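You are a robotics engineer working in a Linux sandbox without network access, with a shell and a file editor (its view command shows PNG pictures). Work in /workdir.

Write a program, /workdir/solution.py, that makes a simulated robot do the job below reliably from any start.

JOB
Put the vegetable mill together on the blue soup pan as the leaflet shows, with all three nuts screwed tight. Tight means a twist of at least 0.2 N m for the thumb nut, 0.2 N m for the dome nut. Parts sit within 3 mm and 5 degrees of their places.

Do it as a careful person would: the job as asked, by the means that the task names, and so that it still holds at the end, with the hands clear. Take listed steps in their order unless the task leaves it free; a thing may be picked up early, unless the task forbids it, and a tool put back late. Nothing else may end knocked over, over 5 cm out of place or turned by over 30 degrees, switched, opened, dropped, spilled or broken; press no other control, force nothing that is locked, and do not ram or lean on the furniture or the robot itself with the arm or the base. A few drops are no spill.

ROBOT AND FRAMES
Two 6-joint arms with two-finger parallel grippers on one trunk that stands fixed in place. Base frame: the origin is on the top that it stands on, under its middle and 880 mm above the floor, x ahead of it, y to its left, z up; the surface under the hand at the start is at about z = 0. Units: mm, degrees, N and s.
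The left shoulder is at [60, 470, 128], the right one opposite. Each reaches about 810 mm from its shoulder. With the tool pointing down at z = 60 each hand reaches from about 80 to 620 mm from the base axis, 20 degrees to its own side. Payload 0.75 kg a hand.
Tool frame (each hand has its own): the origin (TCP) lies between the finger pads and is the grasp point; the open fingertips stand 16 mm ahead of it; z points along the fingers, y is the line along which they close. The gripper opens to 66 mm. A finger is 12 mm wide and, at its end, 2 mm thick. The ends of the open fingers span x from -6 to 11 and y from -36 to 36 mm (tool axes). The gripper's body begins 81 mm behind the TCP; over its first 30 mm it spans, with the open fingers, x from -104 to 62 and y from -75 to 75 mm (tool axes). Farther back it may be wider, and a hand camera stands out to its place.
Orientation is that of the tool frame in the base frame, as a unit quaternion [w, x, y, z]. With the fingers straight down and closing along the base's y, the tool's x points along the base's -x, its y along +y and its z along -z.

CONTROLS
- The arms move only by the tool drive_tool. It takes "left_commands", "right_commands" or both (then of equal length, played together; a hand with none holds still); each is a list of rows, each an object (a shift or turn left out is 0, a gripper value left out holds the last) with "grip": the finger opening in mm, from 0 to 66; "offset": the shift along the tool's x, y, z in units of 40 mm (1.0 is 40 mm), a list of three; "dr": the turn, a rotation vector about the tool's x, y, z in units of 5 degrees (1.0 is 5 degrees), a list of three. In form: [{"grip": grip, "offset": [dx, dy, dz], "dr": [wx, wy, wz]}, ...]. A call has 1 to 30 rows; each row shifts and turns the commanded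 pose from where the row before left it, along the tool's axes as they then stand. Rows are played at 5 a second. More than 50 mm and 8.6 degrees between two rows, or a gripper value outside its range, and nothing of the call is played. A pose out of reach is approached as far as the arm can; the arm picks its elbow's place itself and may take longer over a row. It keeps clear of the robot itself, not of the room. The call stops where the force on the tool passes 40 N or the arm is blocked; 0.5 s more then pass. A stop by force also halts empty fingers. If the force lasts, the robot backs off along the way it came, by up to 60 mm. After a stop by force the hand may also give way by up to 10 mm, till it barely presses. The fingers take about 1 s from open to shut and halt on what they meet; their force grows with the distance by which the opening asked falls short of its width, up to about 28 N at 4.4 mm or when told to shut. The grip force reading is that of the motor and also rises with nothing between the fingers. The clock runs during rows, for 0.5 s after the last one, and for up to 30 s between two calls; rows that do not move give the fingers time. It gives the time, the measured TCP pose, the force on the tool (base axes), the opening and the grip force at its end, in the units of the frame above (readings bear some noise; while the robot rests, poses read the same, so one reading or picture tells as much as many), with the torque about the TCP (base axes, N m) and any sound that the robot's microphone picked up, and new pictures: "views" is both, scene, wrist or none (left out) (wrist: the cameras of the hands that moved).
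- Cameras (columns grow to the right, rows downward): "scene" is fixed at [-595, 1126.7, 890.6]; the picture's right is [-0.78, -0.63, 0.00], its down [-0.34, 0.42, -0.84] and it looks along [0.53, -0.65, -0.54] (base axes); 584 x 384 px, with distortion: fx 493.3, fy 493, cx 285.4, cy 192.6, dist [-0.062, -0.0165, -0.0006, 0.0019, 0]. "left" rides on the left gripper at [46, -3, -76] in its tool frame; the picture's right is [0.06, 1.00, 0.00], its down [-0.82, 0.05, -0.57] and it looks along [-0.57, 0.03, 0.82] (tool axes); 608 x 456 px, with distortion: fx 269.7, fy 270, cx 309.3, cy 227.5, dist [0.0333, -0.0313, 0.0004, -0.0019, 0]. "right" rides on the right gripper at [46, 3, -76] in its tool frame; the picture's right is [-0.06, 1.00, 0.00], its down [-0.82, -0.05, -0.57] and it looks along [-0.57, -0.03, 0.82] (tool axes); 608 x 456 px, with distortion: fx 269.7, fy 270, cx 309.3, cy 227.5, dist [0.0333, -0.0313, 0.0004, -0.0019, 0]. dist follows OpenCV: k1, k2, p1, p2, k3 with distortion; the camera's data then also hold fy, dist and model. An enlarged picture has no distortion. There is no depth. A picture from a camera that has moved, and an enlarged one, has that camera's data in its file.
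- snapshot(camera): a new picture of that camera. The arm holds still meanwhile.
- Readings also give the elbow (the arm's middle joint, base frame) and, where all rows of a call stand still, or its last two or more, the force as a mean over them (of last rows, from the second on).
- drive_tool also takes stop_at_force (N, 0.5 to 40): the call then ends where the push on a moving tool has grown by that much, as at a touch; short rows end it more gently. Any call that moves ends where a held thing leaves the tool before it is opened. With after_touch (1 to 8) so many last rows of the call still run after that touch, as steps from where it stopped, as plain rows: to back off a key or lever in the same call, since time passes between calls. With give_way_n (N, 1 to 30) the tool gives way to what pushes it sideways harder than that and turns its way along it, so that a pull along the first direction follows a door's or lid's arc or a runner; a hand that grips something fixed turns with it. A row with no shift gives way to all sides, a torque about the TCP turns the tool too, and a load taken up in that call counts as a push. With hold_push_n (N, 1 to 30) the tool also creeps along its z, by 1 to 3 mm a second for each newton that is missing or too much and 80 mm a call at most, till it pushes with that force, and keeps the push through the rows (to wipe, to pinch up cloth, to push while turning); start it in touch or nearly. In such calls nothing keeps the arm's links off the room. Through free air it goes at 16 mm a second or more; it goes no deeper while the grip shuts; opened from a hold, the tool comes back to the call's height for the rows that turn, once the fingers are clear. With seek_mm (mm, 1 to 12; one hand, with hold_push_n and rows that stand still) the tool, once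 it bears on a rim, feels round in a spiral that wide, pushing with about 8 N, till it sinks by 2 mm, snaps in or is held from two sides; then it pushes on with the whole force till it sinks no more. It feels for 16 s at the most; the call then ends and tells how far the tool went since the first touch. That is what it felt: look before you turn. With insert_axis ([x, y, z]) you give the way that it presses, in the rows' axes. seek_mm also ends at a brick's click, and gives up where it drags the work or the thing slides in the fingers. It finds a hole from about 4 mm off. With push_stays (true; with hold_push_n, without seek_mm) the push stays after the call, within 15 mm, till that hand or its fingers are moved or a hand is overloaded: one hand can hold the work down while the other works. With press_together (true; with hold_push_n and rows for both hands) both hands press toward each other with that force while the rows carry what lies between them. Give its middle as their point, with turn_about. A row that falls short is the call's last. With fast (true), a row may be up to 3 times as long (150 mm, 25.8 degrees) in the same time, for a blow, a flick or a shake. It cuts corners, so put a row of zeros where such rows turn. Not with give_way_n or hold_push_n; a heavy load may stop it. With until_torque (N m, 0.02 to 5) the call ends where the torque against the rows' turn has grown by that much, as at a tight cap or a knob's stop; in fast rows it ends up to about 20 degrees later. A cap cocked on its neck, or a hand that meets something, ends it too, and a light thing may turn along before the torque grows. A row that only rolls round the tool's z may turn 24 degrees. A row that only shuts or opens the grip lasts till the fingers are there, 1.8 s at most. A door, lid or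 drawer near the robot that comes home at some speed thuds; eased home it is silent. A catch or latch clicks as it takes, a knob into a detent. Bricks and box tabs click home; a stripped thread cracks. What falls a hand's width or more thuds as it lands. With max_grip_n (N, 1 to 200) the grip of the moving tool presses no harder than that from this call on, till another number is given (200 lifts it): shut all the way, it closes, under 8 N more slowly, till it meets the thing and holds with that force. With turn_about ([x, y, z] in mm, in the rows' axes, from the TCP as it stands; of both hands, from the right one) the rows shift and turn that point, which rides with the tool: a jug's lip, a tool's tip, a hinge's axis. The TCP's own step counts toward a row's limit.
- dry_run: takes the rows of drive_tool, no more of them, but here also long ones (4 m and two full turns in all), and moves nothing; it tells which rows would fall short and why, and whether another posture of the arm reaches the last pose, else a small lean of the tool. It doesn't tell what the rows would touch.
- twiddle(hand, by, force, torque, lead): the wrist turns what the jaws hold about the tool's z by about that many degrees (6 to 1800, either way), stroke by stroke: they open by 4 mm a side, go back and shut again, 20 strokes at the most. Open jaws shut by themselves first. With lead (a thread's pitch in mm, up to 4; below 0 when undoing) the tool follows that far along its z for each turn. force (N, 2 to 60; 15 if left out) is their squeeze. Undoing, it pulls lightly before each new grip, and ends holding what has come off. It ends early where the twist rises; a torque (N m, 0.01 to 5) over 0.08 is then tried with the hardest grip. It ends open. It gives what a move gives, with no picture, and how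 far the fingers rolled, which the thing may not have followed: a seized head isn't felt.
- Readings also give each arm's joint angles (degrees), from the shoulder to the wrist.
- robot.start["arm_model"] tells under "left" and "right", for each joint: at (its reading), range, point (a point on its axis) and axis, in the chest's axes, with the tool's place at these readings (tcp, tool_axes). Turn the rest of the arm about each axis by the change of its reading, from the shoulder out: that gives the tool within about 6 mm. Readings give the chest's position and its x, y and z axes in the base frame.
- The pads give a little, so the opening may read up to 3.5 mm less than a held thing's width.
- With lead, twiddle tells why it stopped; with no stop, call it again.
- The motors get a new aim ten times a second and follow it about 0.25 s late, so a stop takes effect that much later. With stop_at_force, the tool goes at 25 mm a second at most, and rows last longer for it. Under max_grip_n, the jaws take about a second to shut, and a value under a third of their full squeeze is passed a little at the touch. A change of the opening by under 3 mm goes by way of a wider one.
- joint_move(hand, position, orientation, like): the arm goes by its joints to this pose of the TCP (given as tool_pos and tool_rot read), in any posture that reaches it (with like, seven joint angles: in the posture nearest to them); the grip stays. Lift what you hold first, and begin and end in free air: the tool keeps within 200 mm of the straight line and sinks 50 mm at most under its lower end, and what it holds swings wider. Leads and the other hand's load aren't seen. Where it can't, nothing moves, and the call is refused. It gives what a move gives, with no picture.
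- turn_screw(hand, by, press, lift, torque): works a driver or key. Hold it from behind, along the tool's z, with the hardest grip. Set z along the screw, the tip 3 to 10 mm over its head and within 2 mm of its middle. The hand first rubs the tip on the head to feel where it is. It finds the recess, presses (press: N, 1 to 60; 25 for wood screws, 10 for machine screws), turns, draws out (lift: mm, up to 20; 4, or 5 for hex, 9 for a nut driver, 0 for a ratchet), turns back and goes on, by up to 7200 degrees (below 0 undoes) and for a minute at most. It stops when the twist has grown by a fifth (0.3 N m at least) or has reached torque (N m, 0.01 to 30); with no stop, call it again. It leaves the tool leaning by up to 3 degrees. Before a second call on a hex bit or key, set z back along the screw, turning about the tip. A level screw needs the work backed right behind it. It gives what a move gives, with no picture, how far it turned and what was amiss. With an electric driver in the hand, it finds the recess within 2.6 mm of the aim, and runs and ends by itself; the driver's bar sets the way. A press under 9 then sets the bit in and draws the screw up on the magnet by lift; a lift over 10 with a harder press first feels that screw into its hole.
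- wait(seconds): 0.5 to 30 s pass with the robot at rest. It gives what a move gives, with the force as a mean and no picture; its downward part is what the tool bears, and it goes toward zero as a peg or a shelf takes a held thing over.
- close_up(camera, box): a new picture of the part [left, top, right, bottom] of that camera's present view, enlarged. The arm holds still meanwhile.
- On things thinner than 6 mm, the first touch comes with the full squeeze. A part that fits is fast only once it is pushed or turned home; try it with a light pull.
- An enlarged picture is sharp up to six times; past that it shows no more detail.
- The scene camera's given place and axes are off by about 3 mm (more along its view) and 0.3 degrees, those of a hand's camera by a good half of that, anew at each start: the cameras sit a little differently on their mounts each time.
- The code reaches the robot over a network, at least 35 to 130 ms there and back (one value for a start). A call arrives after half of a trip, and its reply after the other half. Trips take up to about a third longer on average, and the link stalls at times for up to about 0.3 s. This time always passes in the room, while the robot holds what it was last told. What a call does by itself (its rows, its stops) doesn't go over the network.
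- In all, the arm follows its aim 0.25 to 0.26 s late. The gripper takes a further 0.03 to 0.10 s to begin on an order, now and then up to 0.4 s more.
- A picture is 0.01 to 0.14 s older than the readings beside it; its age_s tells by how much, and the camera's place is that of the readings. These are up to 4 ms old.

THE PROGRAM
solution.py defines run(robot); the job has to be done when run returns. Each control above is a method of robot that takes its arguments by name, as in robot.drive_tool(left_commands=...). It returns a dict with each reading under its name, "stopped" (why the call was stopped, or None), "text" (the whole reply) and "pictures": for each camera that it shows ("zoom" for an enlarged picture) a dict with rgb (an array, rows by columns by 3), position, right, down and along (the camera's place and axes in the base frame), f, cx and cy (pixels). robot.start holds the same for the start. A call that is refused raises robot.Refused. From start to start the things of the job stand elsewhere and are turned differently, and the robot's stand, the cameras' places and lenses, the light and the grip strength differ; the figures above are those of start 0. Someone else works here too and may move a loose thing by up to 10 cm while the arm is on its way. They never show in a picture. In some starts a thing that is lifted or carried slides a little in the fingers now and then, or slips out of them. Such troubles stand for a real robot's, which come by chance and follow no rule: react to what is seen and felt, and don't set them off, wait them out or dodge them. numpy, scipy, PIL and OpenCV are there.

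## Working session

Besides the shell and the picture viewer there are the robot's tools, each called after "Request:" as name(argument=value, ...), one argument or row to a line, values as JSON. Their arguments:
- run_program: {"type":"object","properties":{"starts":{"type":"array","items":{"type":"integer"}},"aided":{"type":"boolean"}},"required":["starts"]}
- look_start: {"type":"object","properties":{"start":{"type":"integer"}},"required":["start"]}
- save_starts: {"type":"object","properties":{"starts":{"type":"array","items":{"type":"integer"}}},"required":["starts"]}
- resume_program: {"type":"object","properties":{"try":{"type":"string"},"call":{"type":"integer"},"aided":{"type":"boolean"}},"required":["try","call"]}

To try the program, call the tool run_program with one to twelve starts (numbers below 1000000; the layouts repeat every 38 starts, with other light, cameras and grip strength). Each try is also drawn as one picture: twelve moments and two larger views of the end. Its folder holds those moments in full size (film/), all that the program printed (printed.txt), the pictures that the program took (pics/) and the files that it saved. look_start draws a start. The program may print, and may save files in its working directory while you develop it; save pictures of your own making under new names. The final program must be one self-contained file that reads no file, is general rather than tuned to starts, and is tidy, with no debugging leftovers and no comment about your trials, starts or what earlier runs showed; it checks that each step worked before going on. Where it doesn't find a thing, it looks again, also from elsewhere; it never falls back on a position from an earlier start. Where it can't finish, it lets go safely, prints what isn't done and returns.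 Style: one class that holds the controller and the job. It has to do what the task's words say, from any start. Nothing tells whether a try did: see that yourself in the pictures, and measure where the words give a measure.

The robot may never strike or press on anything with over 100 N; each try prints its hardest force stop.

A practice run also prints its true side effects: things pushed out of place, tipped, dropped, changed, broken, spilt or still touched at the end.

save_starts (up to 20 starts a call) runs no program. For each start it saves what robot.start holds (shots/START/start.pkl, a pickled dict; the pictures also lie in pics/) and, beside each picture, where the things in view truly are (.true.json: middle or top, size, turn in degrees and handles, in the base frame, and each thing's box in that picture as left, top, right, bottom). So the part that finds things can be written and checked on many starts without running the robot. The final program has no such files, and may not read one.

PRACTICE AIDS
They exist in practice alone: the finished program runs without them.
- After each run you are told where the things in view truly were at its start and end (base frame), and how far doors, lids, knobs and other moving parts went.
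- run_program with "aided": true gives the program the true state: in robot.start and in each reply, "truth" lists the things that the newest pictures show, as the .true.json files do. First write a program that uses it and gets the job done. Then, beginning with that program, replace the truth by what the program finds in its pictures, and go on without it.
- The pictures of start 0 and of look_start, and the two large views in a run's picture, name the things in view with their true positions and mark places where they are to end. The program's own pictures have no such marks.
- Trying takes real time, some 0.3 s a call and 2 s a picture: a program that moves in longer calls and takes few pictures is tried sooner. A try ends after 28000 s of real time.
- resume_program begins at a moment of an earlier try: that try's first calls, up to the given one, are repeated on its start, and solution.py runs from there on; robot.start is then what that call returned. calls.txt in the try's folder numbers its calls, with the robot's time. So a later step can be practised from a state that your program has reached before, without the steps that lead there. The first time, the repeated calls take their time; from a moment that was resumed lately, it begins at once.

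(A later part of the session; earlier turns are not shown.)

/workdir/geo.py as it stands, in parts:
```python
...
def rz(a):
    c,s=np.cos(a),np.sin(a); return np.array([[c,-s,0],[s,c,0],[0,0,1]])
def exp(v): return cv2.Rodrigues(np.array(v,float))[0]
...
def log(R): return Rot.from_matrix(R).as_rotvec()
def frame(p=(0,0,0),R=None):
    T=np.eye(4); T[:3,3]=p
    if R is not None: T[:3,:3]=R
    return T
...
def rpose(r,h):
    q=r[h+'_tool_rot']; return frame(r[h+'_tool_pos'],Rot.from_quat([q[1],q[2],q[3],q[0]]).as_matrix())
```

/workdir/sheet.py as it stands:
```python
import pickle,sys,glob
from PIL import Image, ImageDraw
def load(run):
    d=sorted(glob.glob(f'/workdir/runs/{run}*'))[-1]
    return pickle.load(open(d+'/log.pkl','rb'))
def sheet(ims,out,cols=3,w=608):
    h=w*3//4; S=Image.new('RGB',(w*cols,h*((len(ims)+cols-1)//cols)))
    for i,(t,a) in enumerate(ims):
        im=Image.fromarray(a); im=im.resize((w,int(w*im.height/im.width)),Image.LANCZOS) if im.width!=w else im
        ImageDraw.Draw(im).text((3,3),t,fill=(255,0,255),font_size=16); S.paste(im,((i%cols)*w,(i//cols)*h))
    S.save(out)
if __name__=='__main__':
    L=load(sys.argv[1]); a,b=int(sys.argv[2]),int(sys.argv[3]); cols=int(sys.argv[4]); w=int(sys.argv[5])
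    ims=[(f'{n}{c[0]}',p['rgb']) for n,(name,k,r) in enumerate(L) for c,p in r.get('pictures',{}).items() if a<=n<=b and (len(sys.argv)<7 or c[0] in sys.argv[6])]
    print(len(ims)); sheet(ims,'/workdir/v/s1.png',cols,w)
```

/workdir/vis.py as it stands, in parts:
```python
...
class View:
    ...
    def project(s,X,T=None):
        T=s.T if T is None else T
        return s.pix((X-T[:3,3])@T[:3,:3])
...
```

View /workdir/v/s1.png

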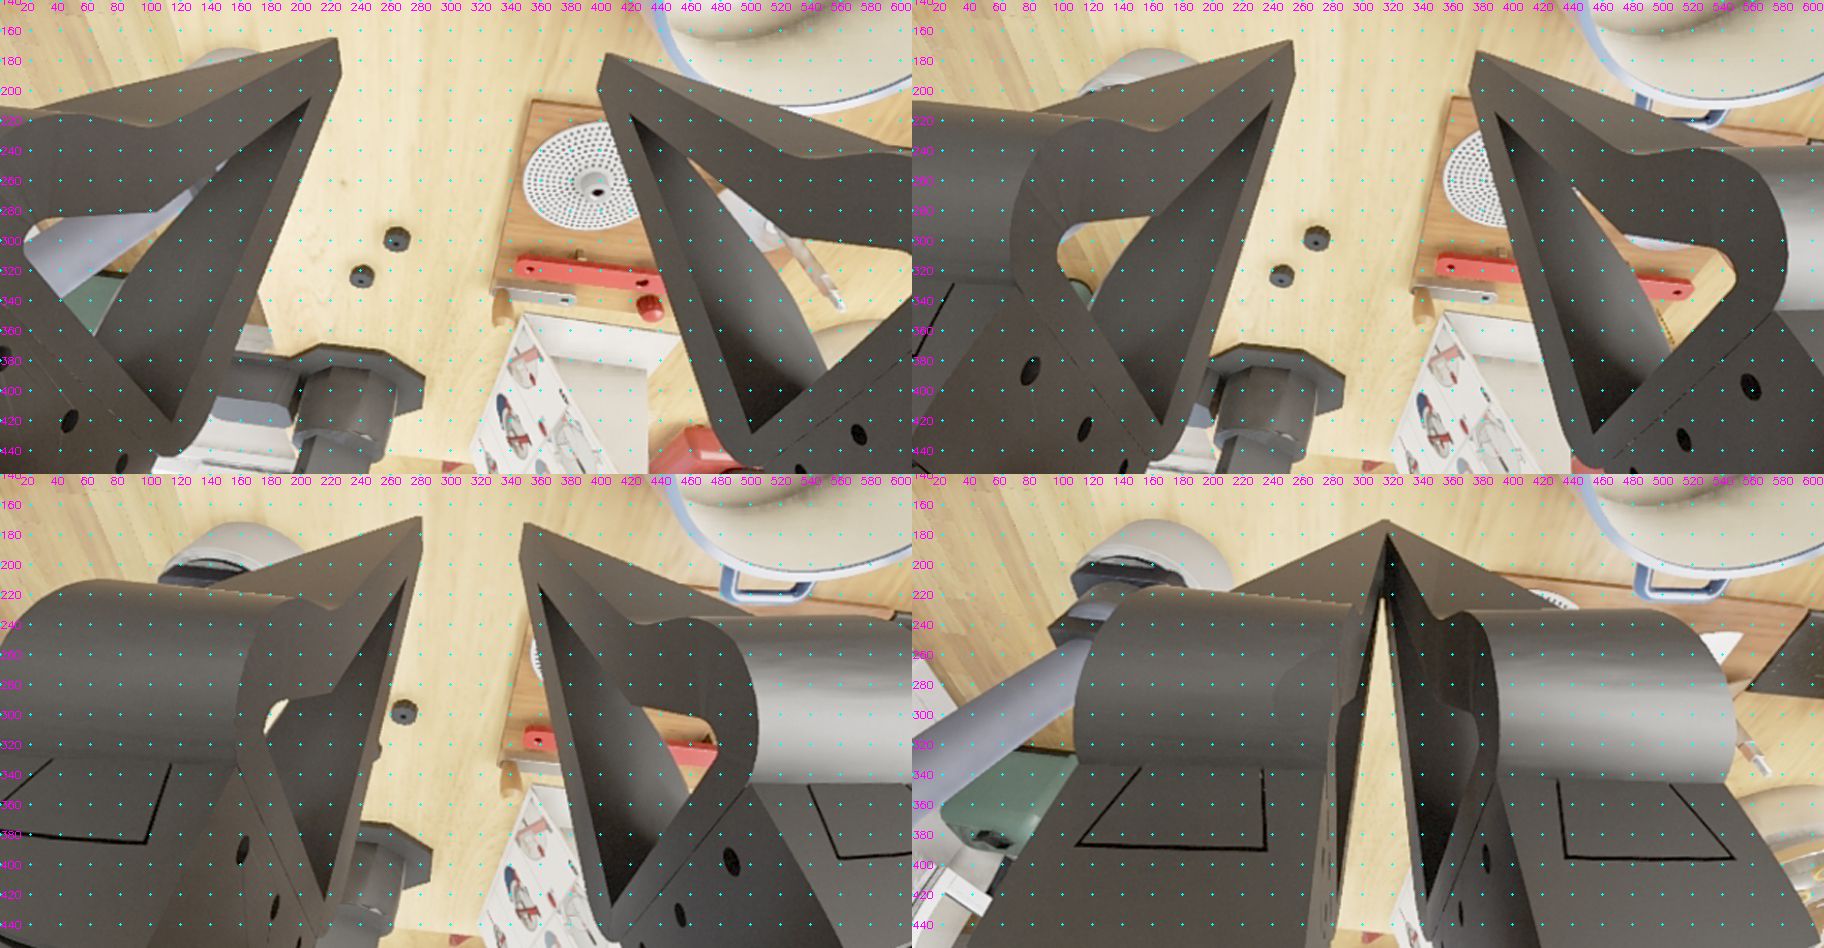

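```bash
cd /workdir; python3 - <<'E'
from sheet import load
from vis import *
from scipy.optimize import least_squares
np.set_printoptions(precision=1,suppress=True)
L=load('011_start1')
v=View(L[84][2]['pictures']['left']); M=np.linalg.inv(rpose(L[84][2],'left'))@v.T; print(M.round(3))
op={66:65.9,45:45.1,25:25.1,0:0}
pts={'A':{66:[(225,165),(403,175)],45:[(254,166),(377,173)],25:[(281,167),(349,171)]},
'B':{66:[(228,188),(398,198)],45:[(255,189),(372,196)],25:[(282,190),(346,194)]},
'holetop':{66:[(207,204),(419,215)],45:[(240,206),(389,213)],25:[(271,208),(358,212)]},
'holebot':{66:[(116,421),(500,428)],45:[(167,423),(455,428)],25:[(216,424),(408,428)]},
'dip':{66:[(100,224),(538,245)],45:[(163,227),(483,242)],25:[(221,230),(425,239)]},
'knuckle':{45:[(70,331),(575,346)],25:[(158,333),(499,346)],0:[(277,337),(390,343)]},
'kouter':{0:[(110,333),(548,345)]},
}
for k,d in pts.items():
    for i,sg in enumerate((-1,1)):
        f=lambda X: np.concatenate([v.project(np.array([X[0],sg*(X[1]+op[o]/2),X[2]]),M)-u[i] for o,u in d.items()]+[[1e-3*(X[2]+35)]])
        r=least_squares(f,[10,0,0]); print(k,sg,r.x,np.abs(r.fun).max().round(1))
def ray(u):
    x=cv2.undistortPoints(np.array([[u]],float),np.array([[v.f[0],0,v.c[0]],[0,v.f[1],v.c[1]],[0,0,1]]),v.dist)[0,0]; return M[:3,:3]@[*x,1]
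for name,u,z in [('C',(138,426),-48),('C',(483,438),-48),('D',(20,212),-25),('D',(600,236),-25),('ktop',(160,215),-42),('ktop',(500,231),-42)]:
    d=ray(u); print(name,M[:3,3]+d*(z-M[2,3])/d[2])
E
```

```text
[[  0.1  -0.8  -0.6  47.4]
 [  1.    0.1   0.   -2.7]
 [  0.   -0.6   0.8 -75.2]
 [  0.    0.    0.    1. ]]
A -1 [ 7.3 -1.7 19.3] 0.8
A 1 [ 7.4  2.1 19.3] 1.0
B -1 [-1.3 -2.1 17.7] 0.6
B 1 [-1.5  1.9 17.7] 0.6
holetop -1 [ 1.4 -0.2  0.2] 0.3
holetop 1 [1.4 3.7 0.8] 0.7
holebot -1 [-19.4   5.3 -52.5] 0.4
holebot 1 [-18.8   9.9 -52.5] 0.7
dip -1 [ 18.8   3.9 -36.7] 0.5
dip 1 [ 19.8   6.8 -37.6] 1.2
knuckle -1 [ 19.5   4.8 -57.4] 3.1
knuckle 1 [ 19.4   8.4 -57.3] 1.7
kouter -1 [-15.9  48.3 -35. ] 0.0
kouter 1 [-14.4  63.9 -35. ] 0.0
C [-35.6 -40.8 -48. ]
C [-38.7  50.2 -48. ]
D [ 12.3 -63.9 -25. ]
D [ 14.   67.6 -25. ]
ktop [ 24.9 -22.9 -42. ]
ktop [ 25.2  27.5 -42. ]
```

```bash
cd /workdir; python3 - <<'E'
from sheet import *
L=load('011_start1')
ims=[(str(n),p['rgb']) for n in (70,73,76,82,90,91) for c,p in L[n][2]['pictures'].items()]
sheet(ims,'v/s1.png',3,608)
E
```

```text
(no output)
```

View /workdir/v/s1.png

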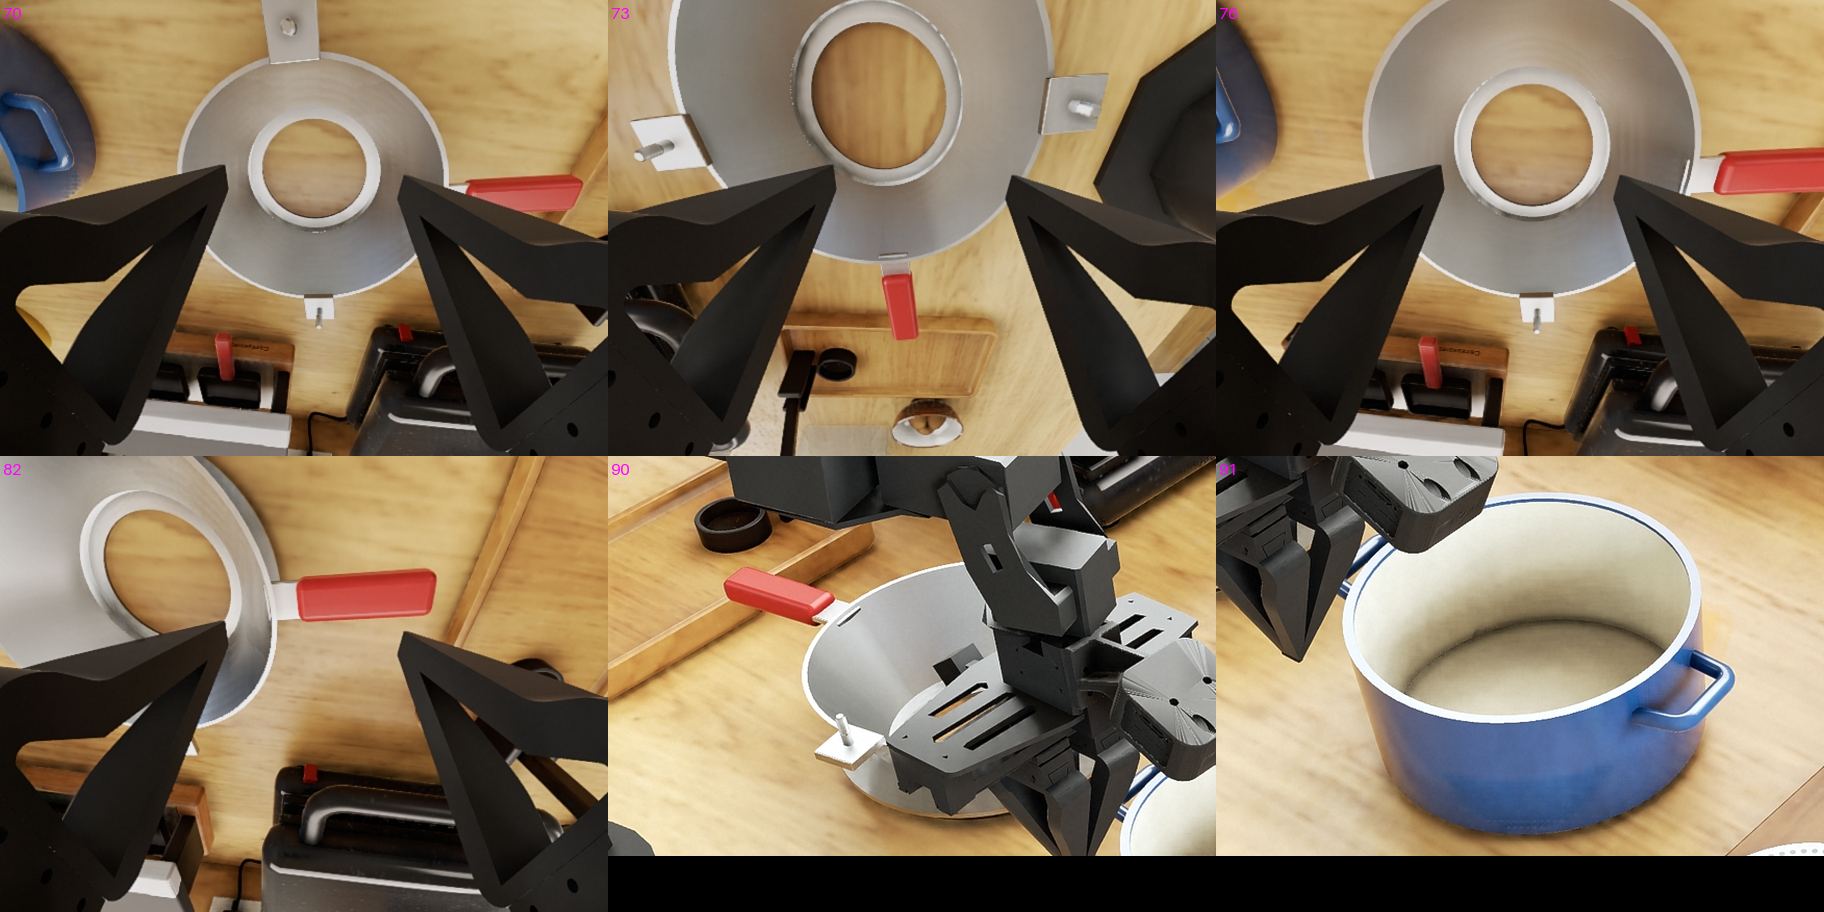

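```bash
cd /workdir; cat > vis.py <<'E'
import numpy as np, cv2
from types import SimpleNamespace as NS
from scipy.spatial import ConvexHull
from geo import *
inv=np.linalg.inv
def camera(pic):
    R=np.array([pic['right'],pic['down'],pic['along']],float).T; U,_,V=np.linalg.svd(R)
    return frame(pic['position'],U@V)
def move(T,X): return X@T[:3,:3].T+T[:3,3]
def step(d): return frame(d[:3],exp(d[3:]))
def gap(A,B):
    D=inv(A)@B; return np.r_[D[:3,3],log(D[:3,:3])]
class View:
    def __init__(s,pic):
        s.rgb=pic['rgb']; s.H,s.W=s.rgb.shape[:2]
        s.f=np.array([pic['f'],pic.get('fy',pic['f'])]); s.c=np.array([pic['cx'],pic['cy']]); s.dist=np.array(pic.get('dist',np.zeros(5)),float)
        s.T=camera(pic); s._img=None; s._fld={}
    @property
    def img(s):
        if s._img is None: s._img=cv2.GaussianBlur(np.sqrt(s.rgb.astype(np.float32)+12)*22,(0,0),.7)
        return s._img
    def pix(s,X):
        z=np.maximum(X[...,2],1); x=X[...,0]/z; y=X[...,1]/z; r=np.minimum(x*x+y*y,2.4); k1,k2,p1,p2,k3=s.dist
        g=1+r*(k1+r*(k2+r*k3))
        return np.stack([x*g+2*p1*x*y+p2*(r+2*x*x),y*g+p1*(r+2*y*y)+2*p2*x*y],-1)*s.f+s.c
    def project(s,X,T=None):
        T=s.T if T is None else T
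        return s.pix((X-T[:3,3])@T[:3,:3])
    def field(s,sig):
        if sig not in s._fld:
            gx=cv2.Sobel(s.img,-1,1,0,scale=1/8); gy=cv2.Sobel(s.img,-1,0,1,scale=1/8)
            a,b,c=(gx*gx).sum(2),(gy*gy).sum(2),(gx*gy).sum(2)
            v=np.dstack([a-b,2*c])/(a+b+100)[...,None]
            s._fld[sig]=cv2.GaussianBlur(v,(0,0),sig)
        return s._fld[sig]
# ---- shapes
def curve(P): return np.c_[P[1:-1],(P[2:]-P[:-2])/np.linalg.norm(P[2:]-P[:-2],axis=1,keepdims=True)]
def ring(r,z,n=60,c=(0,0),a0=0,a1=2*np.pi,flute=0,rise=0,phase=0):
    t=(np.arange(-1,n+1)+.5)/n; a=a0+t*(a1-a0); r=r+flute*np.cos(12*a+phase)
    return curve(np.c_[c[0]+r*np.cos(a),c[1]+r*np.sin(a),z+rise*t])
def seg(a,b,n=10):
    return curve(np.linspace(a,b,n+2))
def flanks(eye,a,ra,b,rb,n=10):
    a,b=np.array(a,float),np.array(b,float); L=np.linalg.norm(b-a); u=(b-a)/L; h=(eye-a)@u; e=eye-a-h*u; d=np.linalg.norm(e)+1e-6
    co=(ra+(rb-ra)*h/L)/d; si=np.sqrt(1-co*co) if abs(co)<.95 else np.nan
    return np.vstack([seg(a+ra*w,b+rb*w,n) for w in ((co*e+sg*si*np.cross(u,e))/d for sg in (1,-1))])
def post(eye,r0,z0,r1,z1,n=10,c=(0,0)): return flanks(eye,(*c,z0),r0,(*c,z1),r1,n)
def oblong(x0,x1,y0,y1,z,nx,ny,cut=0):
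    return np.vstack([seg([x0+cut,y,z],[x1-cut,y,z],nx) for y in (y0,y1)]+[seg([x,y0+cut,z],[x,y1-cut,z],ny) for x in (x0,x1)])
def lathe(profile,c=(0,0)): return [(*c,*a,*b) for a,b in zip(profile,profile[1:])]
def box(x0,x1,y0,y1,z0,z1,m=.3): return np.c_[np.r_[-np.eye(3),np.eye(3)],np.array([-x0,-y0,-z0,x1,y1,z1])-m]
def hull(P,m=0):
    E=ConvexHull(P).equations; return np.c_[E[:,:3],m-E[:,3]]
def hidden(X,eye,cones,blocks,gap=1):
    d=eye-X; L=np.linalg.norm(d,axis=1,keepdims=True); d=d/L; X=X+gap*d; out=np.zeros(len(X),bool)
    with np.errstate(all='ignore'):
        if len(cones):
            cx,cy,r0,z0,r1,z1=np.array(cones,float).T; z1=np.where(z1==z0,z0+1e-3,z1)
            x,y,z=X[:,:1]-cx,X[:,1:2]-cy,X[:,2:]-z0; k=(r1-r0)/(z1-z0); r=r0+k*z; dr=k*d[:,2:]
            A=d[:,:1]**2+d[:,1:2]**2-dr*dr; B=x*d[:,:1]+y*d[:,1:2]-r*dr; C=x*x+y*y-r*r; root=np.sqrt(B*B-A*C)
            for t in ((-B+root)/A,(-B-root)/A):
                w=(z+t*d[:,2:])/(z1-z0); out|=((t>0)&(t<L)&(w>=0)&(w<=1)).any(1)
        for P in blocks:
            num=P[:,3]-X@P[:,:3].T; den=d@P[:,:3].T; t=num/den
            out|=np.maximum(np.where(den<0,t,0).max(1),0)<np.minimum(np.where(den>=0,t,1e9).min(1),L[:,0])
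    return out
def candidates(v,u,n,reach,K=4):
    t=np.c_[-n[:,1],n[:,0]]; s=np.arange(-reach-2,reach+2.1,.5,dtype=np.float32)
    P=0
    for w in (-1.5,0,1.5):
        m=((u+w*t)[:,None]+s[None,:,None]*n[:,None]).astype(np.float32)
        P=P+cv2.remap(v.img,m[...,0],m[...,1],cv2.INTER_CUBIC,borderMode=cv2.BORDER_REPLICATE)/3
    g=np.linalg.norm(P[:,2:]-P[:,:-2],axis=2); a,b,c=g[:,:-2],g[:,1:-1],g[:,2:]
    pk=np.where((b>a)&(b>=c),b,0); off=s[2:-2]+.25*(a-c)/np.minimum(a-2*b+c,-1e-6)
    ix=np.argsort(-pk,1)[:,:K]
    return np.take_along_axis(off,ix,1),np.take_along_axis(pk,ix,1)
def linear(v,rel,S):
    X=S[:,:3]; u=v.pix(move(rel,X)); D=np.stack([(v.pix(move(rel,X+.05*e))-u)/.05 for e in np.eye(3)],-1)
    t=np.einsum('nij,nj->ni',D,S[:,3:6]); t/=np.linalg.norm(t,axis=1,keepdims=True)+1e-9
    return u,np.c_[t[:,1],-t[:,0]],np.concatenate([D,np.cross(X[:,None],D)],2)
def draw(v,pts,scale=1,box=None):
    im=v.rgb.copy(); o=np.zeros(2)
    if box: im=im[box[1]:box[3],box[0]:box[2]]; o=np.array(box[:2])
    im=cv2.resize(im,None,fx=scale,fy=scale,interpolation=cv2.INTER_CUBIC)
    for u,col in pts:
        for p in u:
            if np.isfinite(p).all() and np.abs(p).max()<5000: cv2.circle(im,tuple(int(x) for x in (((p-o+.5)*scale-.5)*16)),int(16*(1.3 if scale>1 else 1)),col,-1,cv2.LINE_AA,4)
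    return im
E
cat > parts.py <<'E'
from vis import *
import json,os
P0=dict(pan_ro=88,pan_zo=84,pan_ri=83.5,pan_zi=84.5,pan_r0=82,pan_r1=86.5,pan_hx=112.5,pan_hz=76,pan_hy=20,pan_hr=4,pan_hy0=22,pan_hz0=70,
 disc_r=60,disc_t=2,hub_r=10,hub_z=18,hub_c=5.3,
 bar_w=13,bar_l=122,bar_z=7.5,bar_hx=110,bar_hr=4.8,bar_cr=7.8,
 bowl_r=96,bowl_ri=93,bowl_z=70,led_r=50,led_z=3,led_r2=62,led_z2=12,fl_r=92,fl_z=14,lug_y=15,lug_x0=93,lug_x1=123,lug_z=73,stud_r=3,stud_x=110,stud_z=93,
 h_y0=110,h_y1=188,h_w=13,h_z=74,h_z0=64,
 pad_cr=11,pad_cz=30,pad_r=6,pad_z1=74,pad_z2=86,pad_s=4,pad_tr=2.8,pad_b0=10,pad_b1=28,pad_br=56,
 nut_r=13,nut_f=.5,nut_h=3,nut_z=16,nut_p=0,dome_r=12.5,dome_f=.5,dome_z=16,dome_r1=12,dome_z1=18,dome_r2=10.5,dome_z2=20,
 spr_r=9.4,spr_ri=7.4,spr_z=39,
 cr_w=10,cr_x0=-10,cr_x1=78,cr_z=12,cr_h=5,cr_k=68,cr_r0=8.5,cr_r1=11.5,cr_z1=36,cr_r2=11,cr_z2=46,cr_r3=7,
 brd_x=137.5,brd_y=125,
 fa_x=7.3,fa_y=.2,fa_z=16.5,fb_x=-1.4,fb_y=0,fc_x=-22,fc_y=5,fd_x=13,fd_y=33,fo_y=2)
if os.path.exists('/workdir/dims.json'): P0.update(json.load(open('/workdir/dims.json')))
def pan(p,eye):
    E=[ring(p.pan_ro,p.pan_zo,120),ring(p.pan_ri,p.pan_zi,120),post(eye,p.pan_r0,10,p.pan_r1,75,14)]
    for sg in (1,-1):
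        E+=[flanks(eye,(sg*p.pan_hx,-15,p.pan_hz),p.pan_hr,(sg*p.pan_hx,15,p.pan_hz),p.pan_hr,10)]
        E+=[flanks(eye,(sg*90,k*p.pan_hy0,p.pan_hz0),p.pan_hr,(sg*109,k*p.pan_hy,p.pan_hz-1),p.pan_hr,5) for k in (1,-1)]
    return E,lathe([(0,3),(p.pan_r0-3,3),(p.pan_ri+.3,83.5),(87.2,83.5),(p.pan_r0-1,0)]),[]
def disc(p,eye):
    return [ring(p.disc_r,p.disc_t,100),ring(p.hub_r,p.hub_z,30),ring(p.hub_c,p.hub_z,20),post(eye,p.hub_r,4,p.hub_r,17,6)],lathe([(59.5,0),(59.5,1.5),(p.hub_r-.3,1.5),(p.hub_r-.3,17.5),(0,17.5)]),[]
def bar(p,eye):
    E=[oblong(-p.bar_l,p.bar_l,-p.bar_w,p.bar_w,z,40,5,7) for z in (p.bar_z,8-p.bar_z)]+[ring(p.bar_hr,8,16,(x,0)) for x in (p.bar_hx,-p.bar_hx)]
    return E+[ring(p.bar_cr,8,24)],[],[box(-122,122,-p.bar_w,p.bar_w,.5,7.5)]
def board(p,eye):
    return [oblong(-p.brd_x,p.brd_x,-p.brd_y,p.brd_y,z,40,40,4) for z in (9,0)],[],[box(-137,137,-124.5,124.5,0,8.5)]
def bowl(p,eye):
    E=[ring(p.bowl_r,p.bowl_z,120),ring(p.bowl_ri,p.bowl_z,120),ring(p.led_r,p.led_z,80),ring(p.led_r2,p.led_z2,60),ring(p.fl_r,p.fl_z,80)]
    C=lathe([(p.led_r+.5,0),(p.led_r+.5,p.led_z-.3),(p.led_r2+.3,p.led_z-.3),(p.led_r2+.5,p.led_z2-.3),(p.bowl_ri+.3,p.bowl_z-.3),(p.bowl_r-.5,p.bowl_z-.3),(p.led_r2+3,p.fl_z-.3),(p.fl_r-.5,p.fl_z-.3)]); B=[]
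    for sg in (1,-1):
        x0,x1=sorted((sg*p.lug_x0,sg*p.lug_x1))
        E+=[oblong(x0,x1,-p.lug_y,p.lug_y,p.lug_z,10,10),post(eye,p.stud_r,77,p.stud_r,92,6,(sg*p.stud_x,0)),ring(2.2,p.stud_z,6,(sg*p.stud_x,0))]
        B+=[box(x0,x1,-p.lug_y,p.lug_y,p.lug_z-4,p.lug_z)]; C+=lathe([(2.6,73),(2.6,92)],(sg*p.stud_x,0))
    E+=[oblong(-p.h_w,p.h_w,-p.h_y1,-p.h_y0,z,4,16,5) for z in (p.h_z,p.h_z0)]
    return E,C,B+[box(-p.h_w,p.h_w,-p.h_y1,-p.h_y0,p.h_z0,p.h_z)]
A0,A1=-np.pi/2,-2*np.pi
def paddle(p,eye):
    s=p.pad_s
    E=[ring(p.pad_cr,p.pad_cz,24),post(eye,p.pad_r,p.pad_cz+2,p.pad_r,p.pad_z1,16),ring(p.pad_r,p.pad_z1,16),post(eye,p.pad_tr,p.pad_z2+1,p.pad_tr,98,5),ring(2.1,100,6)]
    E+=[seg([x,y,p.pad_z1+1],[x,y,p.pad_z2],4) for x in (s,-s) for y in (s,-s)]
    E+=[ring(p.pad_br,p.pad_b0,70,a0=A0,a1=A1,rise=p.pad_b1-p.pad_b0)]+[seg([14*np.cos(a),14*np.sin(a),z],[56*np.cos(a),56*np.sin(a),z],10) for a,z in ((A0,p.pad_b0),(A1,p.pad_b1))]
    return E,lathe([(p.pad_cr-.3,p.pad_cz-.3),(p.pad_r-.3,p.pad_cz-.3),(p.pad_r-.3,p.pad_z1-.3),(0,p.pad_z1-.3),(2.5,p.pad_z2),(2.5,99),(0,99)]),[box(-s,s,-s,s,70,p.pad_z2)]
def nut(p,eye):
    return [ring(p.nut_r,z,48,flute=p.nut_f,phase=p.nut_p) for z in (p.nut_z,0)]+[ring(p.nut_h,p.nut_z,16)],lathe([(p.nut_r-.5,0),(p.nut_r-.5,15.7),(0,15.7)]),[]
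def dome(p,eye):
    return [ring(p.dome_r,0,48,flute=p.dome_f,phase=p.nut_p),ring(p.dome_r1,p.dome_z1,36),ring(p.dome_r2,p.dome_z2,36),post(eye,p.dome_r+.3,1,p.dome_r+.3,15,5)],lathe([(12,0),(12,16),(p.dome_r1-.3,p.dome_z1-.3),(p.dome_r2-.3,p.dome_z2-.3),(0,p.dome_z2-.3)]),[]
def spring(p,eye):
    return [post(eye,p.spr_r,1,p.spr_r,39,16),ring(p.spr_r,p.spr_z,24),ring(p.spr_ri,p.spr_z,24),ring(p.spr_r,1,24)],lathe([(7,0),(p.spr_r-.4,0),(p.spr_r-.4,36)]),[]
def crank(p,eye):
    k=(p.cr_k,0); E=[oblong(-p.cr_h,p.cr_h,-p.cr_h,p.cr_h,p.cr_z,5,5)]
    for z in (p.cr_z,0):
        E+=[seg([0,y,z],[p.cr_k,y,z],20) for y in (p.cr_w,-p.cr_w)]+[ring(p.cr_w,z,10,(p.cr_x0+p.cr_w,0),np.pi/2,1.5*np.pi),ring(p.cr_w,z,10,(p.cr_x1-p.cr_w,0),-np.pi/2,np.pi/2)]
    E+=[post(eye,p.cr_r0,p.cr_z,p.cr_r1,p.cr_z1,8,k),post(eye,p.cr_r1,p.cr_z1,p.cr_r2,p.cr_z2,3,k),ring(p.cr_r2,p.cr_z2,16,k)]
    return E,lathe([(p.cr_r0-.3,p.cr_z),(p.cr_r1-.3,p.cr_z1),(p.cr_r2-.3,p.cr_z2),(p.cr_r3,49.5),(0,49.5)],k)+sum([lathe([(p.cr_w-.4,0),(p.cr_w-.4,p.cr_z-.3),(0,p.cr_z-.3)],(x,0)) for x in (p.cr_x0+p.cr_w,p.cr_x1-p.cr_w)],[]),[box(0,p.cr_k,-p.cr_w,p.cr_w,0,p.cr_z)]
def fingers(p,opening):
    E=[];B=[]
    for sg in (1,-1):
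        m=lambda *P:(np.array(P,float)+[0,opening/2,0])*[1,sg,1]
        a,o,b,c,d=m((p.fa_x,p.fa_y,p.fa_z),(p.fa_x,p.fo_y,p.fa_z),(p.fb_x,p.fb_y,p.fa_z),(p.fc_x,p.fc_y,-52),(p.fd_x,p.fd_y,-25))
        E+=[seg(a,b,6),seg(b,c,24),seg(o,o+(d-o)*.55,16)]
        B+=[hull(np.vstack([a,o,b,c,d,m((19,4,-37),(-22,35,-55),(-25,6,-60))]),.8),hull(m(*[(x,y,z) for y in (3.5,60) for x,z in ((19,-36),(25,-40),(27,-47),(20,-58),(-20,-60),(-20,-75),(10,-75))]),.5)]
    return np.vstack(E),B
MODEL=dict(pan=pan,disc=disc,bar=bar,board=board,bowl=bowl,paddle=paddle,nut=nut,dome=dome,spring=spring,crank=crank)
NAMES={'enamel soup pan':'pan','sieve disc':'disc','cross bar':'bar','mill parts board':'board','mill bowl':'bowl','mill paddle':'paddle','thumb nut':'nut','dome nut':'dome','mill spring':'spring','mill crank':'crank'}
def truth_pose(x):
    R=rz(np.radians(x['yaw'])); p=np.array([*x['centre'][:2],x['foot_top_z'][0]]); n=NAMES[x['name']]
    if n=='bowl': p=p+R@[0,46,0]
    if n=='crank': p=p+R@[-35,0,0]
    if n=='board': R=R@rz(np.pi/2)
    return frame(p,R)
def truth(things):
    T={}
    for x in things:
        if x['name'] in NAMES:
            n=NAMES[x['name']]; O=truth_pose(x)
            if n=='nut':
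                n='nut1' if 'nut1' not in T or np.linalg.norm(T['nut1'][:3,3]-O[:3,3])<1 else 'nut2'
            T[n]=O
    return T
def start_truth(st): return truth([x for c in ('scene','left','right') for x in json.load(open(f'/workdir/shots/{st%38}/pics/000_{c}.true.json'))['things']])
def model(name,p,eye): return MODEL[name.rstrip('12')](p,eye)
E
cat > ba.py <<'E'
import pickle,glob,sys,time
from parts import *
np.set_printoptions(precision=2,suppress=True,linewidth=200)
def load(run):
    d=sorted(glob.glob(f'/workdir/runs/{run}*'))[-1]; L=pickle.load(open(d+'/log.pkl','rb')); st=int(d.split('start')[1])
    L=[l[-3:] for l in L]; G=[]; last=None
    for n,(name,k,r) in enumerate(L):
        if 'left_tool_pos' in r: last=r
        for c,p in r.get('pictures',{}).items():
            v=View(p); v.n=n; cam=k['camera'] if c=='zoom' else c; v.zoom=c=='zoom'
            if cam=='scene': continue
            g=[g for g in G if g.cam==cam][-1:]
            if not g or np.abs(g[0].T0-v.T).max()>.25:
                g=[NS(cam=cam,T0=v.T,T=v.T.copy(),views=[],r=last,n=n,run=run,M=inv(rpose(last,cam))@v.T)]; G+=g
            v.opening=last[cam+'_opening']; g[0].views.append(v)
    return G,start_truth(st)
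def visible(g,v,objs,p):
    M={n:model(n,p,(inv(O)@g.T)[:3,3]) for n,O in objs.items()}; out={}; FB=fingers(p,v.opening)[1]
    for n,O in objs.items():
        S=np.vstack(M[n][0]); X=move(inv(g.T)@O,S[:,:3]); u=v.pix(X)
        ok=np.isfinite(u).all(1)&(X[:,2]>20)&(u[:,0]>4)&(u[:,0]<v.W-5)&(u[:,1]>4)&(u[:,1]<v.H-5)
        if ok.any(): ok[ok]=~hidden(move(g.M,X[ok]),g.M[:3,3],[],[B+[0,0,0,1.5] for B in FB])
        for m,Q in objs.items():
            if ok.any(): ok[ok]=~hidden(move(inv(Q)@O,S[ok,:3]),(inv(Q)@g.T)[:3,3],*M[m][1:])
        if ok.sum()>5: out[n]=(S[ok],ok)
    return out
def world(objs,vis): return np.vstack([np.c_[move(objs[n],S[:,:3]),S[:,3:]@objs[n][:3,:3].T] for n,(S,_) in vis.items()])
def coarse(g,objs,p,sd,rng):
    v=g.views[0]; vis=visible(g,v,objs,p)
    if not vis: return
    S=world(objs,vis); S=S[rng.permutation(len(S))[:400]]; S=np.c_[move(inv(g.T),S[:,:3]),S[:,3:]@g.T[:3,:3]]
    u,n,J=linear(v,np.eye(4),S); w=np.c_[n[:,0]**2-n[:,1]**2,2*n[:,0]*n[:,1]]
    Z=rng.normal(size=(3000,6))*sd
    for i,sig in enumerate((6,4,3,2,1.5)):
        U=np.rint(u+np.einsum('nij,mj->mni',J,Z)).astype(int); F=v.field(sig)
        sc=(F[np.clip(U[...,1],0,v.H-1),np.clip(U[...,0],0,v.W-1)]*w).sum((1,2))
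        best=Z[np.argsort(-sc)[:40]]
        Z=np.vstack([best,best[rng.integers(0,40,1000)]+rng.normal(size=(1000,6))*sd*.3*.6**i])
    g.T=g.T@inv(step(best[0]))
def match(v,u,n,sig):
    off,pk=candidates(v,u,n,int(3*sig+1))
    w=pk**2/(pk**2+64)*np.exp(-off**2/2/sig**2); w=w/(w.sum(1,keepdims=True)+.25); W=w.sum(1)
    return (w*off).sum(1)/(W+1e-9),W
def adj(T):
    R=T[:3,:3]; A=np.zeros((6,6)); A[:3,:3]=A[3:,3:]=R; A[:3,3:]=np.cross(T[:3,3],R.T).T; return A
def lin(g,objs,p,sig,keys=()):
    out=[]
    for v in g.views:
        v.u=np.zeros((0,2)); v.W_=np.zeros(0); s=sig*(v.f[0]/270)**.6
        for name,(S,ok) in visible(g,v,objs,p).items():
            rel=inv(g.T)@objs[name]; u,n,D=linear(v,rel,S); J=np.einsum('ni,nij->nj',n,D); r,W=match(v,u,n,s); Jp=np.zeros((len(S),len(keys)))
            v.u=np.r_[v.u,u]; v.W_=np.r_[v.W_,W]
            for i,k in enumerate(keys):
                if k in USES[name.rstrip('12')]:
                    q=NS(**vars(p)); setattr(q,k,getattr(p,k)+.01); Jp[:,i]=np.nan_to_num((J[:,:3]*(np.vstack(model(name,q,inv(rel)[:3,3])[0])[ok,:3]-S[:,:3])).sum(1)/.01)
            out.append((name,-J@adj(inv(rel)),J,Jp,r,W/s**2))
    return out
import inspect,re
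USES={n:set(re.findall(r'p\.(\w+)',inspect.getsource(f))) for n,f in MODEL.items()}
def refine(g,objs,p,sigs=(3,3,2,2,1.5,1.5,1,1)):
    for sig in sigs:
        H=np.diag([.05]*3+[2000.]*3); b=np.zeros(6)
        for _,J,_,_,r,W in lin(g,objs,p,sig): H+=(J.T*W)@J; b+=(J.T*W)@r
        g.T=g.T@step(1.5*np.linalg.solve(H,b))
def over(v,scale=1,box=None): return draw(v,[(v.u[v.W_>.5],(0,255,0)),(v.u[v.W_<=.5],(255,0,255))],scale,box)
def quality(g): return np.nan_to_num((g.views[0].W_>.5).mean()) if len(g.views[0].W_) else 0
if __name__=='__main__':
    rng=np.random.default_rng(0); p=NS(**P0); D=[]
    for run in ('009_start0','009_start38','011_start1'):
        G,objs=load(run); last={}
        for g in G:
            sd=np.array([5,5,5,.04,.04,.04]); best=None
            for T in [g.T0]+([g.T0@last[g.cam]] if g.cam in last else []):
                g.T=T; coarse(g,objs,p,sd,rng); coarse(g,objs,p,sd/2,rng); refine(g,objs,p)
                if best is None or quality(g)>best[0]: best=(quality(g),g.T)
            g.T=best[1]; g.q=best[0]
            if g.q>.6: last[g.cam]=inv(g.T0)@g.T
            for v in g.views: v._fld={}; v._img=None
        print(run,[(g.n,round(g.q,2)) for g in G]); D.append((G,objs))
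    pickle.dump(D,open('ba0.pkl','wb'))
E
time python3 ba.py 2>&1 | sed 's/np.float64//g'
```

```text
009_start0 [(5, (0.95)), (6, (0.84)), (7, (0.9)), (8, (0.96)), (9, (0.87)), (10, (0.89)), (11, (0.81)), (12, (0.86)), (13, (0.78)), (14, (0.78)), (15, (0.83)), (16, (0.78)), (17, (0.92)), (18, (0.93)), (19, (0.87)), (20, (0.85)), (21, (0.84)), (22, (0.83)), (23, (0.85)), (24, (0.9)), (25, (0.92)), (26, (0.89)), (27, (0.98)), (28, (0.89)), (31, (0.87)), (32, (0.83)), (33, (0.86)), (34, (0.83)), (35, (0.84)), (36, (0.85)), (37, (0.85)), (38, (0.8)), (39, (0.87)), (40, (0.81)), (41, (0.85)), (42, (0.84)), (43, (0.74)), (44, (0.9)), (45, (0.91))]
009_start38 [(5, (0.92)), (6, (0.8)), (7, (0.82)), (8, (0.89)), (9, (0.85)), (10, (0.86)), (11, (0.73)), (12, (0.79)), (13, (0.74)), (14, (0.76)), (15, (0.76)), (16, (0.73)), (17, (0.83)), (18, (0.89)), (19, (0.81)), (20, (0.78)), (21, (0.77)), (22, (0.78)), (23, (0.81)), (24, (0.86)), (25, (0.85)), (26, (0.79)), (27, (0.96)), (28, (0.83)), (31, (0.86)), (32, (0.86)), (33, (0.86)), (34, (0.85)), (35, (0.85)), (36, (0.83)), (37, (0.86)), (38, (0.81)), (39, (0.9)), (40, (0.82)), (41, (0.85)), (42, (0.86)), (43, (0.74)), (44, (0.9)), (45, (0.92))]
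011_start1 [(0, (0.86)), (0, (0.92)), (50, (0.84)), (51, (0.93)), (55, (0.7)), (56, (0.86)), (57, (1.0)), (61, (0.74)), (62, (0.75)), (66, (0.92)), (67, (0.95)), (70, (0.8)), (73, (0.71)), (76, (0.75)), (79, (0.83)), (82, (0.8)), (84, (0.92)), (85, (0.9)), (86, (0.84)), (88, (0.95))]
real	1m38.909s
user	1m35.659s
sys	0m2.483s
```

```bash
cd /workdir; python3 - <<'E'
from ba import *
import sheet
L=sheet.load('011_start1')
for a,b in ((55,56),(55,57),(55,58),(50,51)):
    A=View(L[a][2]['pictures']['left']); B=View(L[b][2]['pictures']['zoom']); print(gap(A.T,B.T)*[1,1,1,57.3,57.3,57.3],B.f,B.c,L[b][1], list(L[b][2].keys())[:30] if b==51 else '')
print(L[56][2]['text'][:900])
E
```

```text
[ 0.01 -0.38  0.14 -0.02 -0.03  0.01] [632. 632.] [331.5 254.9] {'camera': 'left', 'box': [167, 118, 427, 313]} 
[ 0.24 -0.65 -0.07 -0.03 -0.06  0.02] [1596.2 1596.2] [393.8  61.9] {'camera': 'left', 'box': [243, 217, 345, 294]} 
[ 0.24 -0.65 -0.07 -0.03 -0.07  0.02] [1368.6 1368.6] [355.5 472.2] {'camera': 'left', 'box': [239, 134, 359, 224]} 
[-0.08 -0.76  0.27 -0.03  0.   -0.03] [1365.5 1365.5] [ 68.1 174.3] {'camera': 'left', 'box': [296, 193, 416, 283]} ['stopped', 'text', '5.06 times; it has an f, cx and cy of its own', 'truth', 'pictures']
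2.34 times; it has an f, cx and cy of its own
```

```bash
cd /workdir; python3 - <<'E'
s=open('ba.py').read()
s=s.replace("if not g or np.abs(g[0].T0-v.T).max()>.25:","if not v.zoom:")
s=s.replace("v.opening=last[cam+'_opening'];","v.opening=last[cam+'_opening']; v.off=inv(g[0].T0)@v.T;")
s=s.replace("""        for name,(S,ok) in visible(g,v,objs,p).items():
            rel=inv(g.T)@objs[name];""","""        for name,(S,ok) in visible(NS(T=g.T@v.off,M=g.M),v,objs,p).items():
            rel=inv(g.T@v.off)@objs[name];""")
open('ba.py','w').write(s)
E
cat > ba2.py <<'E'
from ba import *
import sheet
def solve(D,p,keys,sig,prior,gain=1.5):
    nk=len(keys); ix={}; n=nk
    for i,(G,objs,tr) in enumerate(D):
        for o in objs: ix[i,o]=np.arange(n,n+6); n+=6
        for j,g in enumerate(G): ix[i,j]=np.arange(n,n+6); n+=6
    H=np.zeros((n,n)); b=np.zeros(n)
    for a,k in enumerate(keys): H[a,a]=1/prior**2
    for i,(G,objs,tr) in enumerate(D):
        for o in objs:
            w=1/np.array([.3,.3,.15,.002,.002,.006 if o[:3] not in('nut','dom') else .02])**2*10
            if o in('crank','bowl'): w[:2]/=20
            H[ix[i,o],ix[i,o]]+=w; b[ix[i,o]]+=w*gap(objs[o],tr[o])
        for j,g in enumerate(G):
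            H[ix[i,j],ix[i,j]]+=[.05]*3+[2000]*3
            for name,Jc,Jo,Jp,r,W in lin(g,objs,p,sig,keys):
                J=np.c_[Jp,Jo,Jc]; k=np.r_[np.arange(nk),ix[i,name],ix[i,j]]; H[np.ix_(k,k)]+=(J.T*W)@J; b[k]+=(J.T*W)@r
            g.H=H[np.ix_(ix[i,j],ix[i,j])]
    d=np.linalg.solve(H,b)*gain
    for a,k in enumerate(keys): setattr(p,k,getattr(p,k)+d[a])
    for i,(G,objs,tr) in enumerate(D):
        for o in objs: objs[o]=objs[o]@step(d[ix[i,o]])
        for j,g in enumerate(G): g.T=g.T@step(d[ix[i,j]])
    return np.abs(d[:nk]).max()
if __name__=='__main__':
    D=[]
    for (G0,objs),run in zip(pickle.load(open('ba0.pkl','rb')),('009_start0','009_start38','011_start1')):
        G,_=load(run); T={(g.n,g.cam):g.T for g in G0}
        for g in G: g.T=T[g.n,g.cam]
        D.append(([g for g in G if run!='009_start38' or g.n%2],objs,dict(objs)))
    p=NS(**P0); keys=sorted(set.union(*USES.values())-{'brd_x','brd_y','bar_l','disc_r','nut_z','hub_z','lug_x1'})
    for sig in (2.5,2.5,2,2,1.5,1.5,1.5,1,1,1):
        print(sig,round(solve(D,p,keys,sig,1.5),2),np.mean([quality(g) for G,_,_ in D for g in G]).round(3),flush=True)
    print(' '.join(f'{k}={getattr(p,k):.1f}({getattr(p,k)-P0[k]:+.1f})' for k in keys))
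    for G,objs,tr in D:
        print({o:gap(tr[o],objs[o]).round(1)[:3].tolist() for o in objs})
        for g in G:
            for v in g.views: v._fld={}; v._img=None
    pickle.dump((D,p),open('ba1.pkl','wb'))
E
time python3 ba2.py
```

```text
Traceback (most recent call last):
  File "/workdir/ba2.py", line 30, in <module>
    for g in G: g.T=T[g.n,g.cam]
                    ~^^^^^^^^^^^
KeyError: (87, 'left')

real	0m0.623s
user	0m0.572s
sys	0m0.235s
```

```bash
cd /workdir; sed -i 's/for g in G: g.T=T\[g.n,g.cam\]/G=[g for g in G if (g.n,g.cam) in T]\n        for g in G: g.T=T[g.n,g.cam]/' ba2.py; time python3 ba2.py
```

```text
Traceback (most recent call last):
  File "/workdir/ba2.py", line 35, in <module>
    print(sig,round(solve(D,p,keys,sig,1.5),2),np.mean([quality(g) for G,_,_ in D for g in G]).round(3),flush=True)
                    ~~~~~^^^^^^^^^^^^^^^^^^
  File "/workdir/ba2.py", line 17, in solve
    for name,Jc,Jo,Jp,r,W in lin(g,objs,p,sig,keys):
                             ~~~^^^^^^^^^^^^^^^^^^^
  File "/workdir/ba.py", line 55, in lin
    q=NS(**vars(p)); setattr(q,k,getattr(p,k)+.01); Jp[:,i]=np.nan_to_num((J[:,:3]*(np.vstack(model(name,q,inv(rel)[:3,3])[0])[ok,:3]-S[:,:3])).sum(1)/.01)
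                                 ~~~~~~~^^^^^
AttributeError: 'types.SimpleNamespace' object has no attribute 'cos'

real	0m0.502s
user	0m0.667s
sys	0m0.119s
```

```bash
cd /workdir; sed -i "s/re.findall(r'p\\\\.(\\\\w+)'/re.findall(r'\\\\bp\\\\.(\\\\w+)'/" ba.py; grep -n findall ba.py; time python3 ba2.py
```

```text
59:USES={n:set(re.findall(r'\bp\.(\w+)',inspect.getsource(f))) for n,f in MODEL.items()}
2.5 3.3 0.985
2.5 2.11 0.993
2 1.12 0.991
2 0.8 0.992
1.5 0.89 0.98
1.5 0.73 0.981
1.5 0.97 0.982
1 1.33 0.949
1 0.65 0.949
1 0.44 0.949
bar_cr=6.1(-1.7) bar_hr=3.6(-1.2) bar_hx=108.0(-2.0) bar_w=12.9(-0.1) bar_z=7.7(+0.2) bowl_r=98.1(+2.1) bowl_ri=94.8(+1.8) bowl_z=70.7(+0.7) cr_h=3.8(-1.2) cr_k=66.4(-1.6) cr_r0=7.6(-0.9) cr_r1=11.3(-0.2) cr_r2=11.4(+0.4) cr_r3=7.0(+0.0) cr_w=10.5(+0.5) cr_x0=-12.4(-2.4) cr_x1=78.7(+0.7) cr_z=11.2(-0.8) cr_z1=29.7(-6.3) cr_z2=44.1(-1.9) disc_t=3.4(+1.4) dome_f=-0.4(-0.9) dome_r=12.2(-0.3) dome_r1=11.1(-0.9) dome_r2=11.1(+0.6) dome_z1=17.0(-1.0) dome_z2=17.0(-3.0) fl_r=92.2(+0.2) fl_z=14.7(+0.7) h_w=10.1(-2.9) h_y0=112.9(+2.9) h_y1=184.5(-3.5) h_z=72.9(-1.1) h_z0=59.5(-4.5) hub_c=4.2(-1.1) hub_r=11.1(+1.1) led_r=49.8(-0.2) led_r2=61.1(-0.9) led_z=2.9(-0.1) led_z2=11.9(-0.1) lug_x0=93.1(+0.1) lug_y=13.9(-1.1) lug_z=74.1(+1.1) nut_f=-0.3(-0.8) nut_h=2.8(-0.2) nut_p=0.0(+0.0) nut_r=12.9(-0.1) pad_b0=2.8(-7.2) pad_b1=23.3(-4.7) pad_br=56.5(+0.5) pad_cr=10.9(-0.1) pad_cz=24.9(-5.1) pad_r=5.5(-0.5) pad_s=3.7(-0.3) pad_tr=2.3(-0.5) pad_z1=77.3(+3.3) pad_z2=86.0(-0.0) pan_hr=1.5(-2.5) pan_hx=109.2(-3.3) pan_hy=18.9(-1.1) pan_hy0=23.0(+1.0) pan_hz=72.2(-3.8) pan_hz0=70.9(+0.9) pan_r0=83.2(+1.2) pan_r1=86.6(+0.1) pan_ri=82.6(-0.9) pan_ro=87.8(-0.2) pan_zi=84.8(+0.3) pan_zo=85.4(+1.4) spr_r=8.0(-1.4) spr_ri=6.7(-0.7) spr_z=34.9(-4.1) stud_r=0.0(-3.0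) stud_x=109.4(-0.6) stud_z=93.2(+0.2)
{'pan': [-0.1, -0.0, -0.0], 'bowl': [-0.4, -1.9, 0.0], 'disc': [0.1, 0.1, 0.0], 'paddle': [0.2, -0.2, 0.0], 'spring': [-0.1, -0.0, 0.0], 'bar': [-0.0, -0.1, 0.1], 'crank': [1.2, -0.2, 0.0], 'nut1': [-0.0, -0.0, -0.0], 'nut2': [-0.1, 0.0, 0.0], 'dome': [-0.1, -0.2, 0.1], 'board': [0.1, -0.0, -0.2]}
{'pan': [0.0, 0.0, 0.0], 'bowl': [-0.3, -1.7, 0.0], 'disc': [0.1, 0.2, 0.0], 'paddle': [0.1, -0.1, -0.0], 'spring': [-0.0, -0.1, 0.0], 'bar': [0.0, -0.1, 0.1], 'crank': [1.1, -0.1, 0.0], 'nut1': [0.0, 0.1, -0.0], 'nut2': [-0.0, 0.0, -0.0], 'dome': [-0.1, -0.2, 0.0], 'board': [0.3, -0.0, -0.1]}
{'pan': [0.0, -0.1, 0.0], 'bowl': [-0.7, -1.5, -0.0], 'disc': [0.2, -0.1, -0.1], 'paddle': [0.1, -0.1, 0.0], 'spring': [0.0, -0.0, 0.0], 'bar': [0.0, -0.1, 0.1], 'crank': [1.9, 0.0, 0.0], 'nut1': [-0.0, 0.1, 0.0], 'nut2': [-0.0, 0.0, 0.0], 'dome': [-0.1, -0.0, -0.0], 'board': [0.1, -0.1, -0.1]}
real	0m38.064s
user	1m14.344s
sys	0m0.426s
```

```bash
cd /workdir; cat > show.py <<'E'
from ba import *
import sheet
def crop(g,v,objs,p,name,X,half,size=400):
    lin(g,objs,p,.8); u=v.project(move(objs[name],np.array(X,float)),g.T@v.off); x,y=np.clip(u,half,[v.W-half,v.H-half]).astype(int)
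    return (f'{v.n} {name}',over(v,size/2/half,(x-half,y-half*3//4,x+half,y+half*3//4)))
def bestview(D,p,name,X,k=1):
    c=[]
    for G,objs,_ in D:
        for g in G:
            for v in g.views:
                Y=move(inv(g.T@v.off)@objs[name],np.array([X],float)); u=v.pix(Y)[0]
                if Y[0,2]>20 and 30<u[0]<v.W-30 and 30<u[1]<v.H-30 and not hidden(move(g.M,Y),g.M[:3,3],[],[B+[0,0,0,6] for B in fingers(p,v.opening)[1]])[0]: c.append((v.f[0]/Y[0,2],g,v,objs))
    return sorted(c,key=lambda x:-x[0])[:k]
if __name__=='__main__':
    D,p=pickle.load(open('ba1.pkl','rb')); exec(sys.argv[1]); ims=[]
    for name,X,r,k in eval(sys.argv[2]):
        for s,g,v,objs in bestview(D,p,name,X,k): ims.append(crop(g,v,objs,p,name,X,int(min(r*s,220)),440))
    sheet.sheet(ims,'v/s1.png',4,440)
E
python3 show.py "p.stud_r=3;p.pan_hr=4;p.pan_hx=112.5" "[('paddle',(0,0,85),25,2),('paddle',(0,0,20),65,2),('crank',(35,0,20),55,2),('bowl',(110,0,80),30,2),('pan',(105,0,75),35,2),('bowl',(0,-148,70),55,2),('nut1',(0,0,8),22,1),('dome',(0,0,8),22,1),('spring',(0,0,20),32,1),('disc',(0,0,9),25,1)]"
```

```text
(no output)
```

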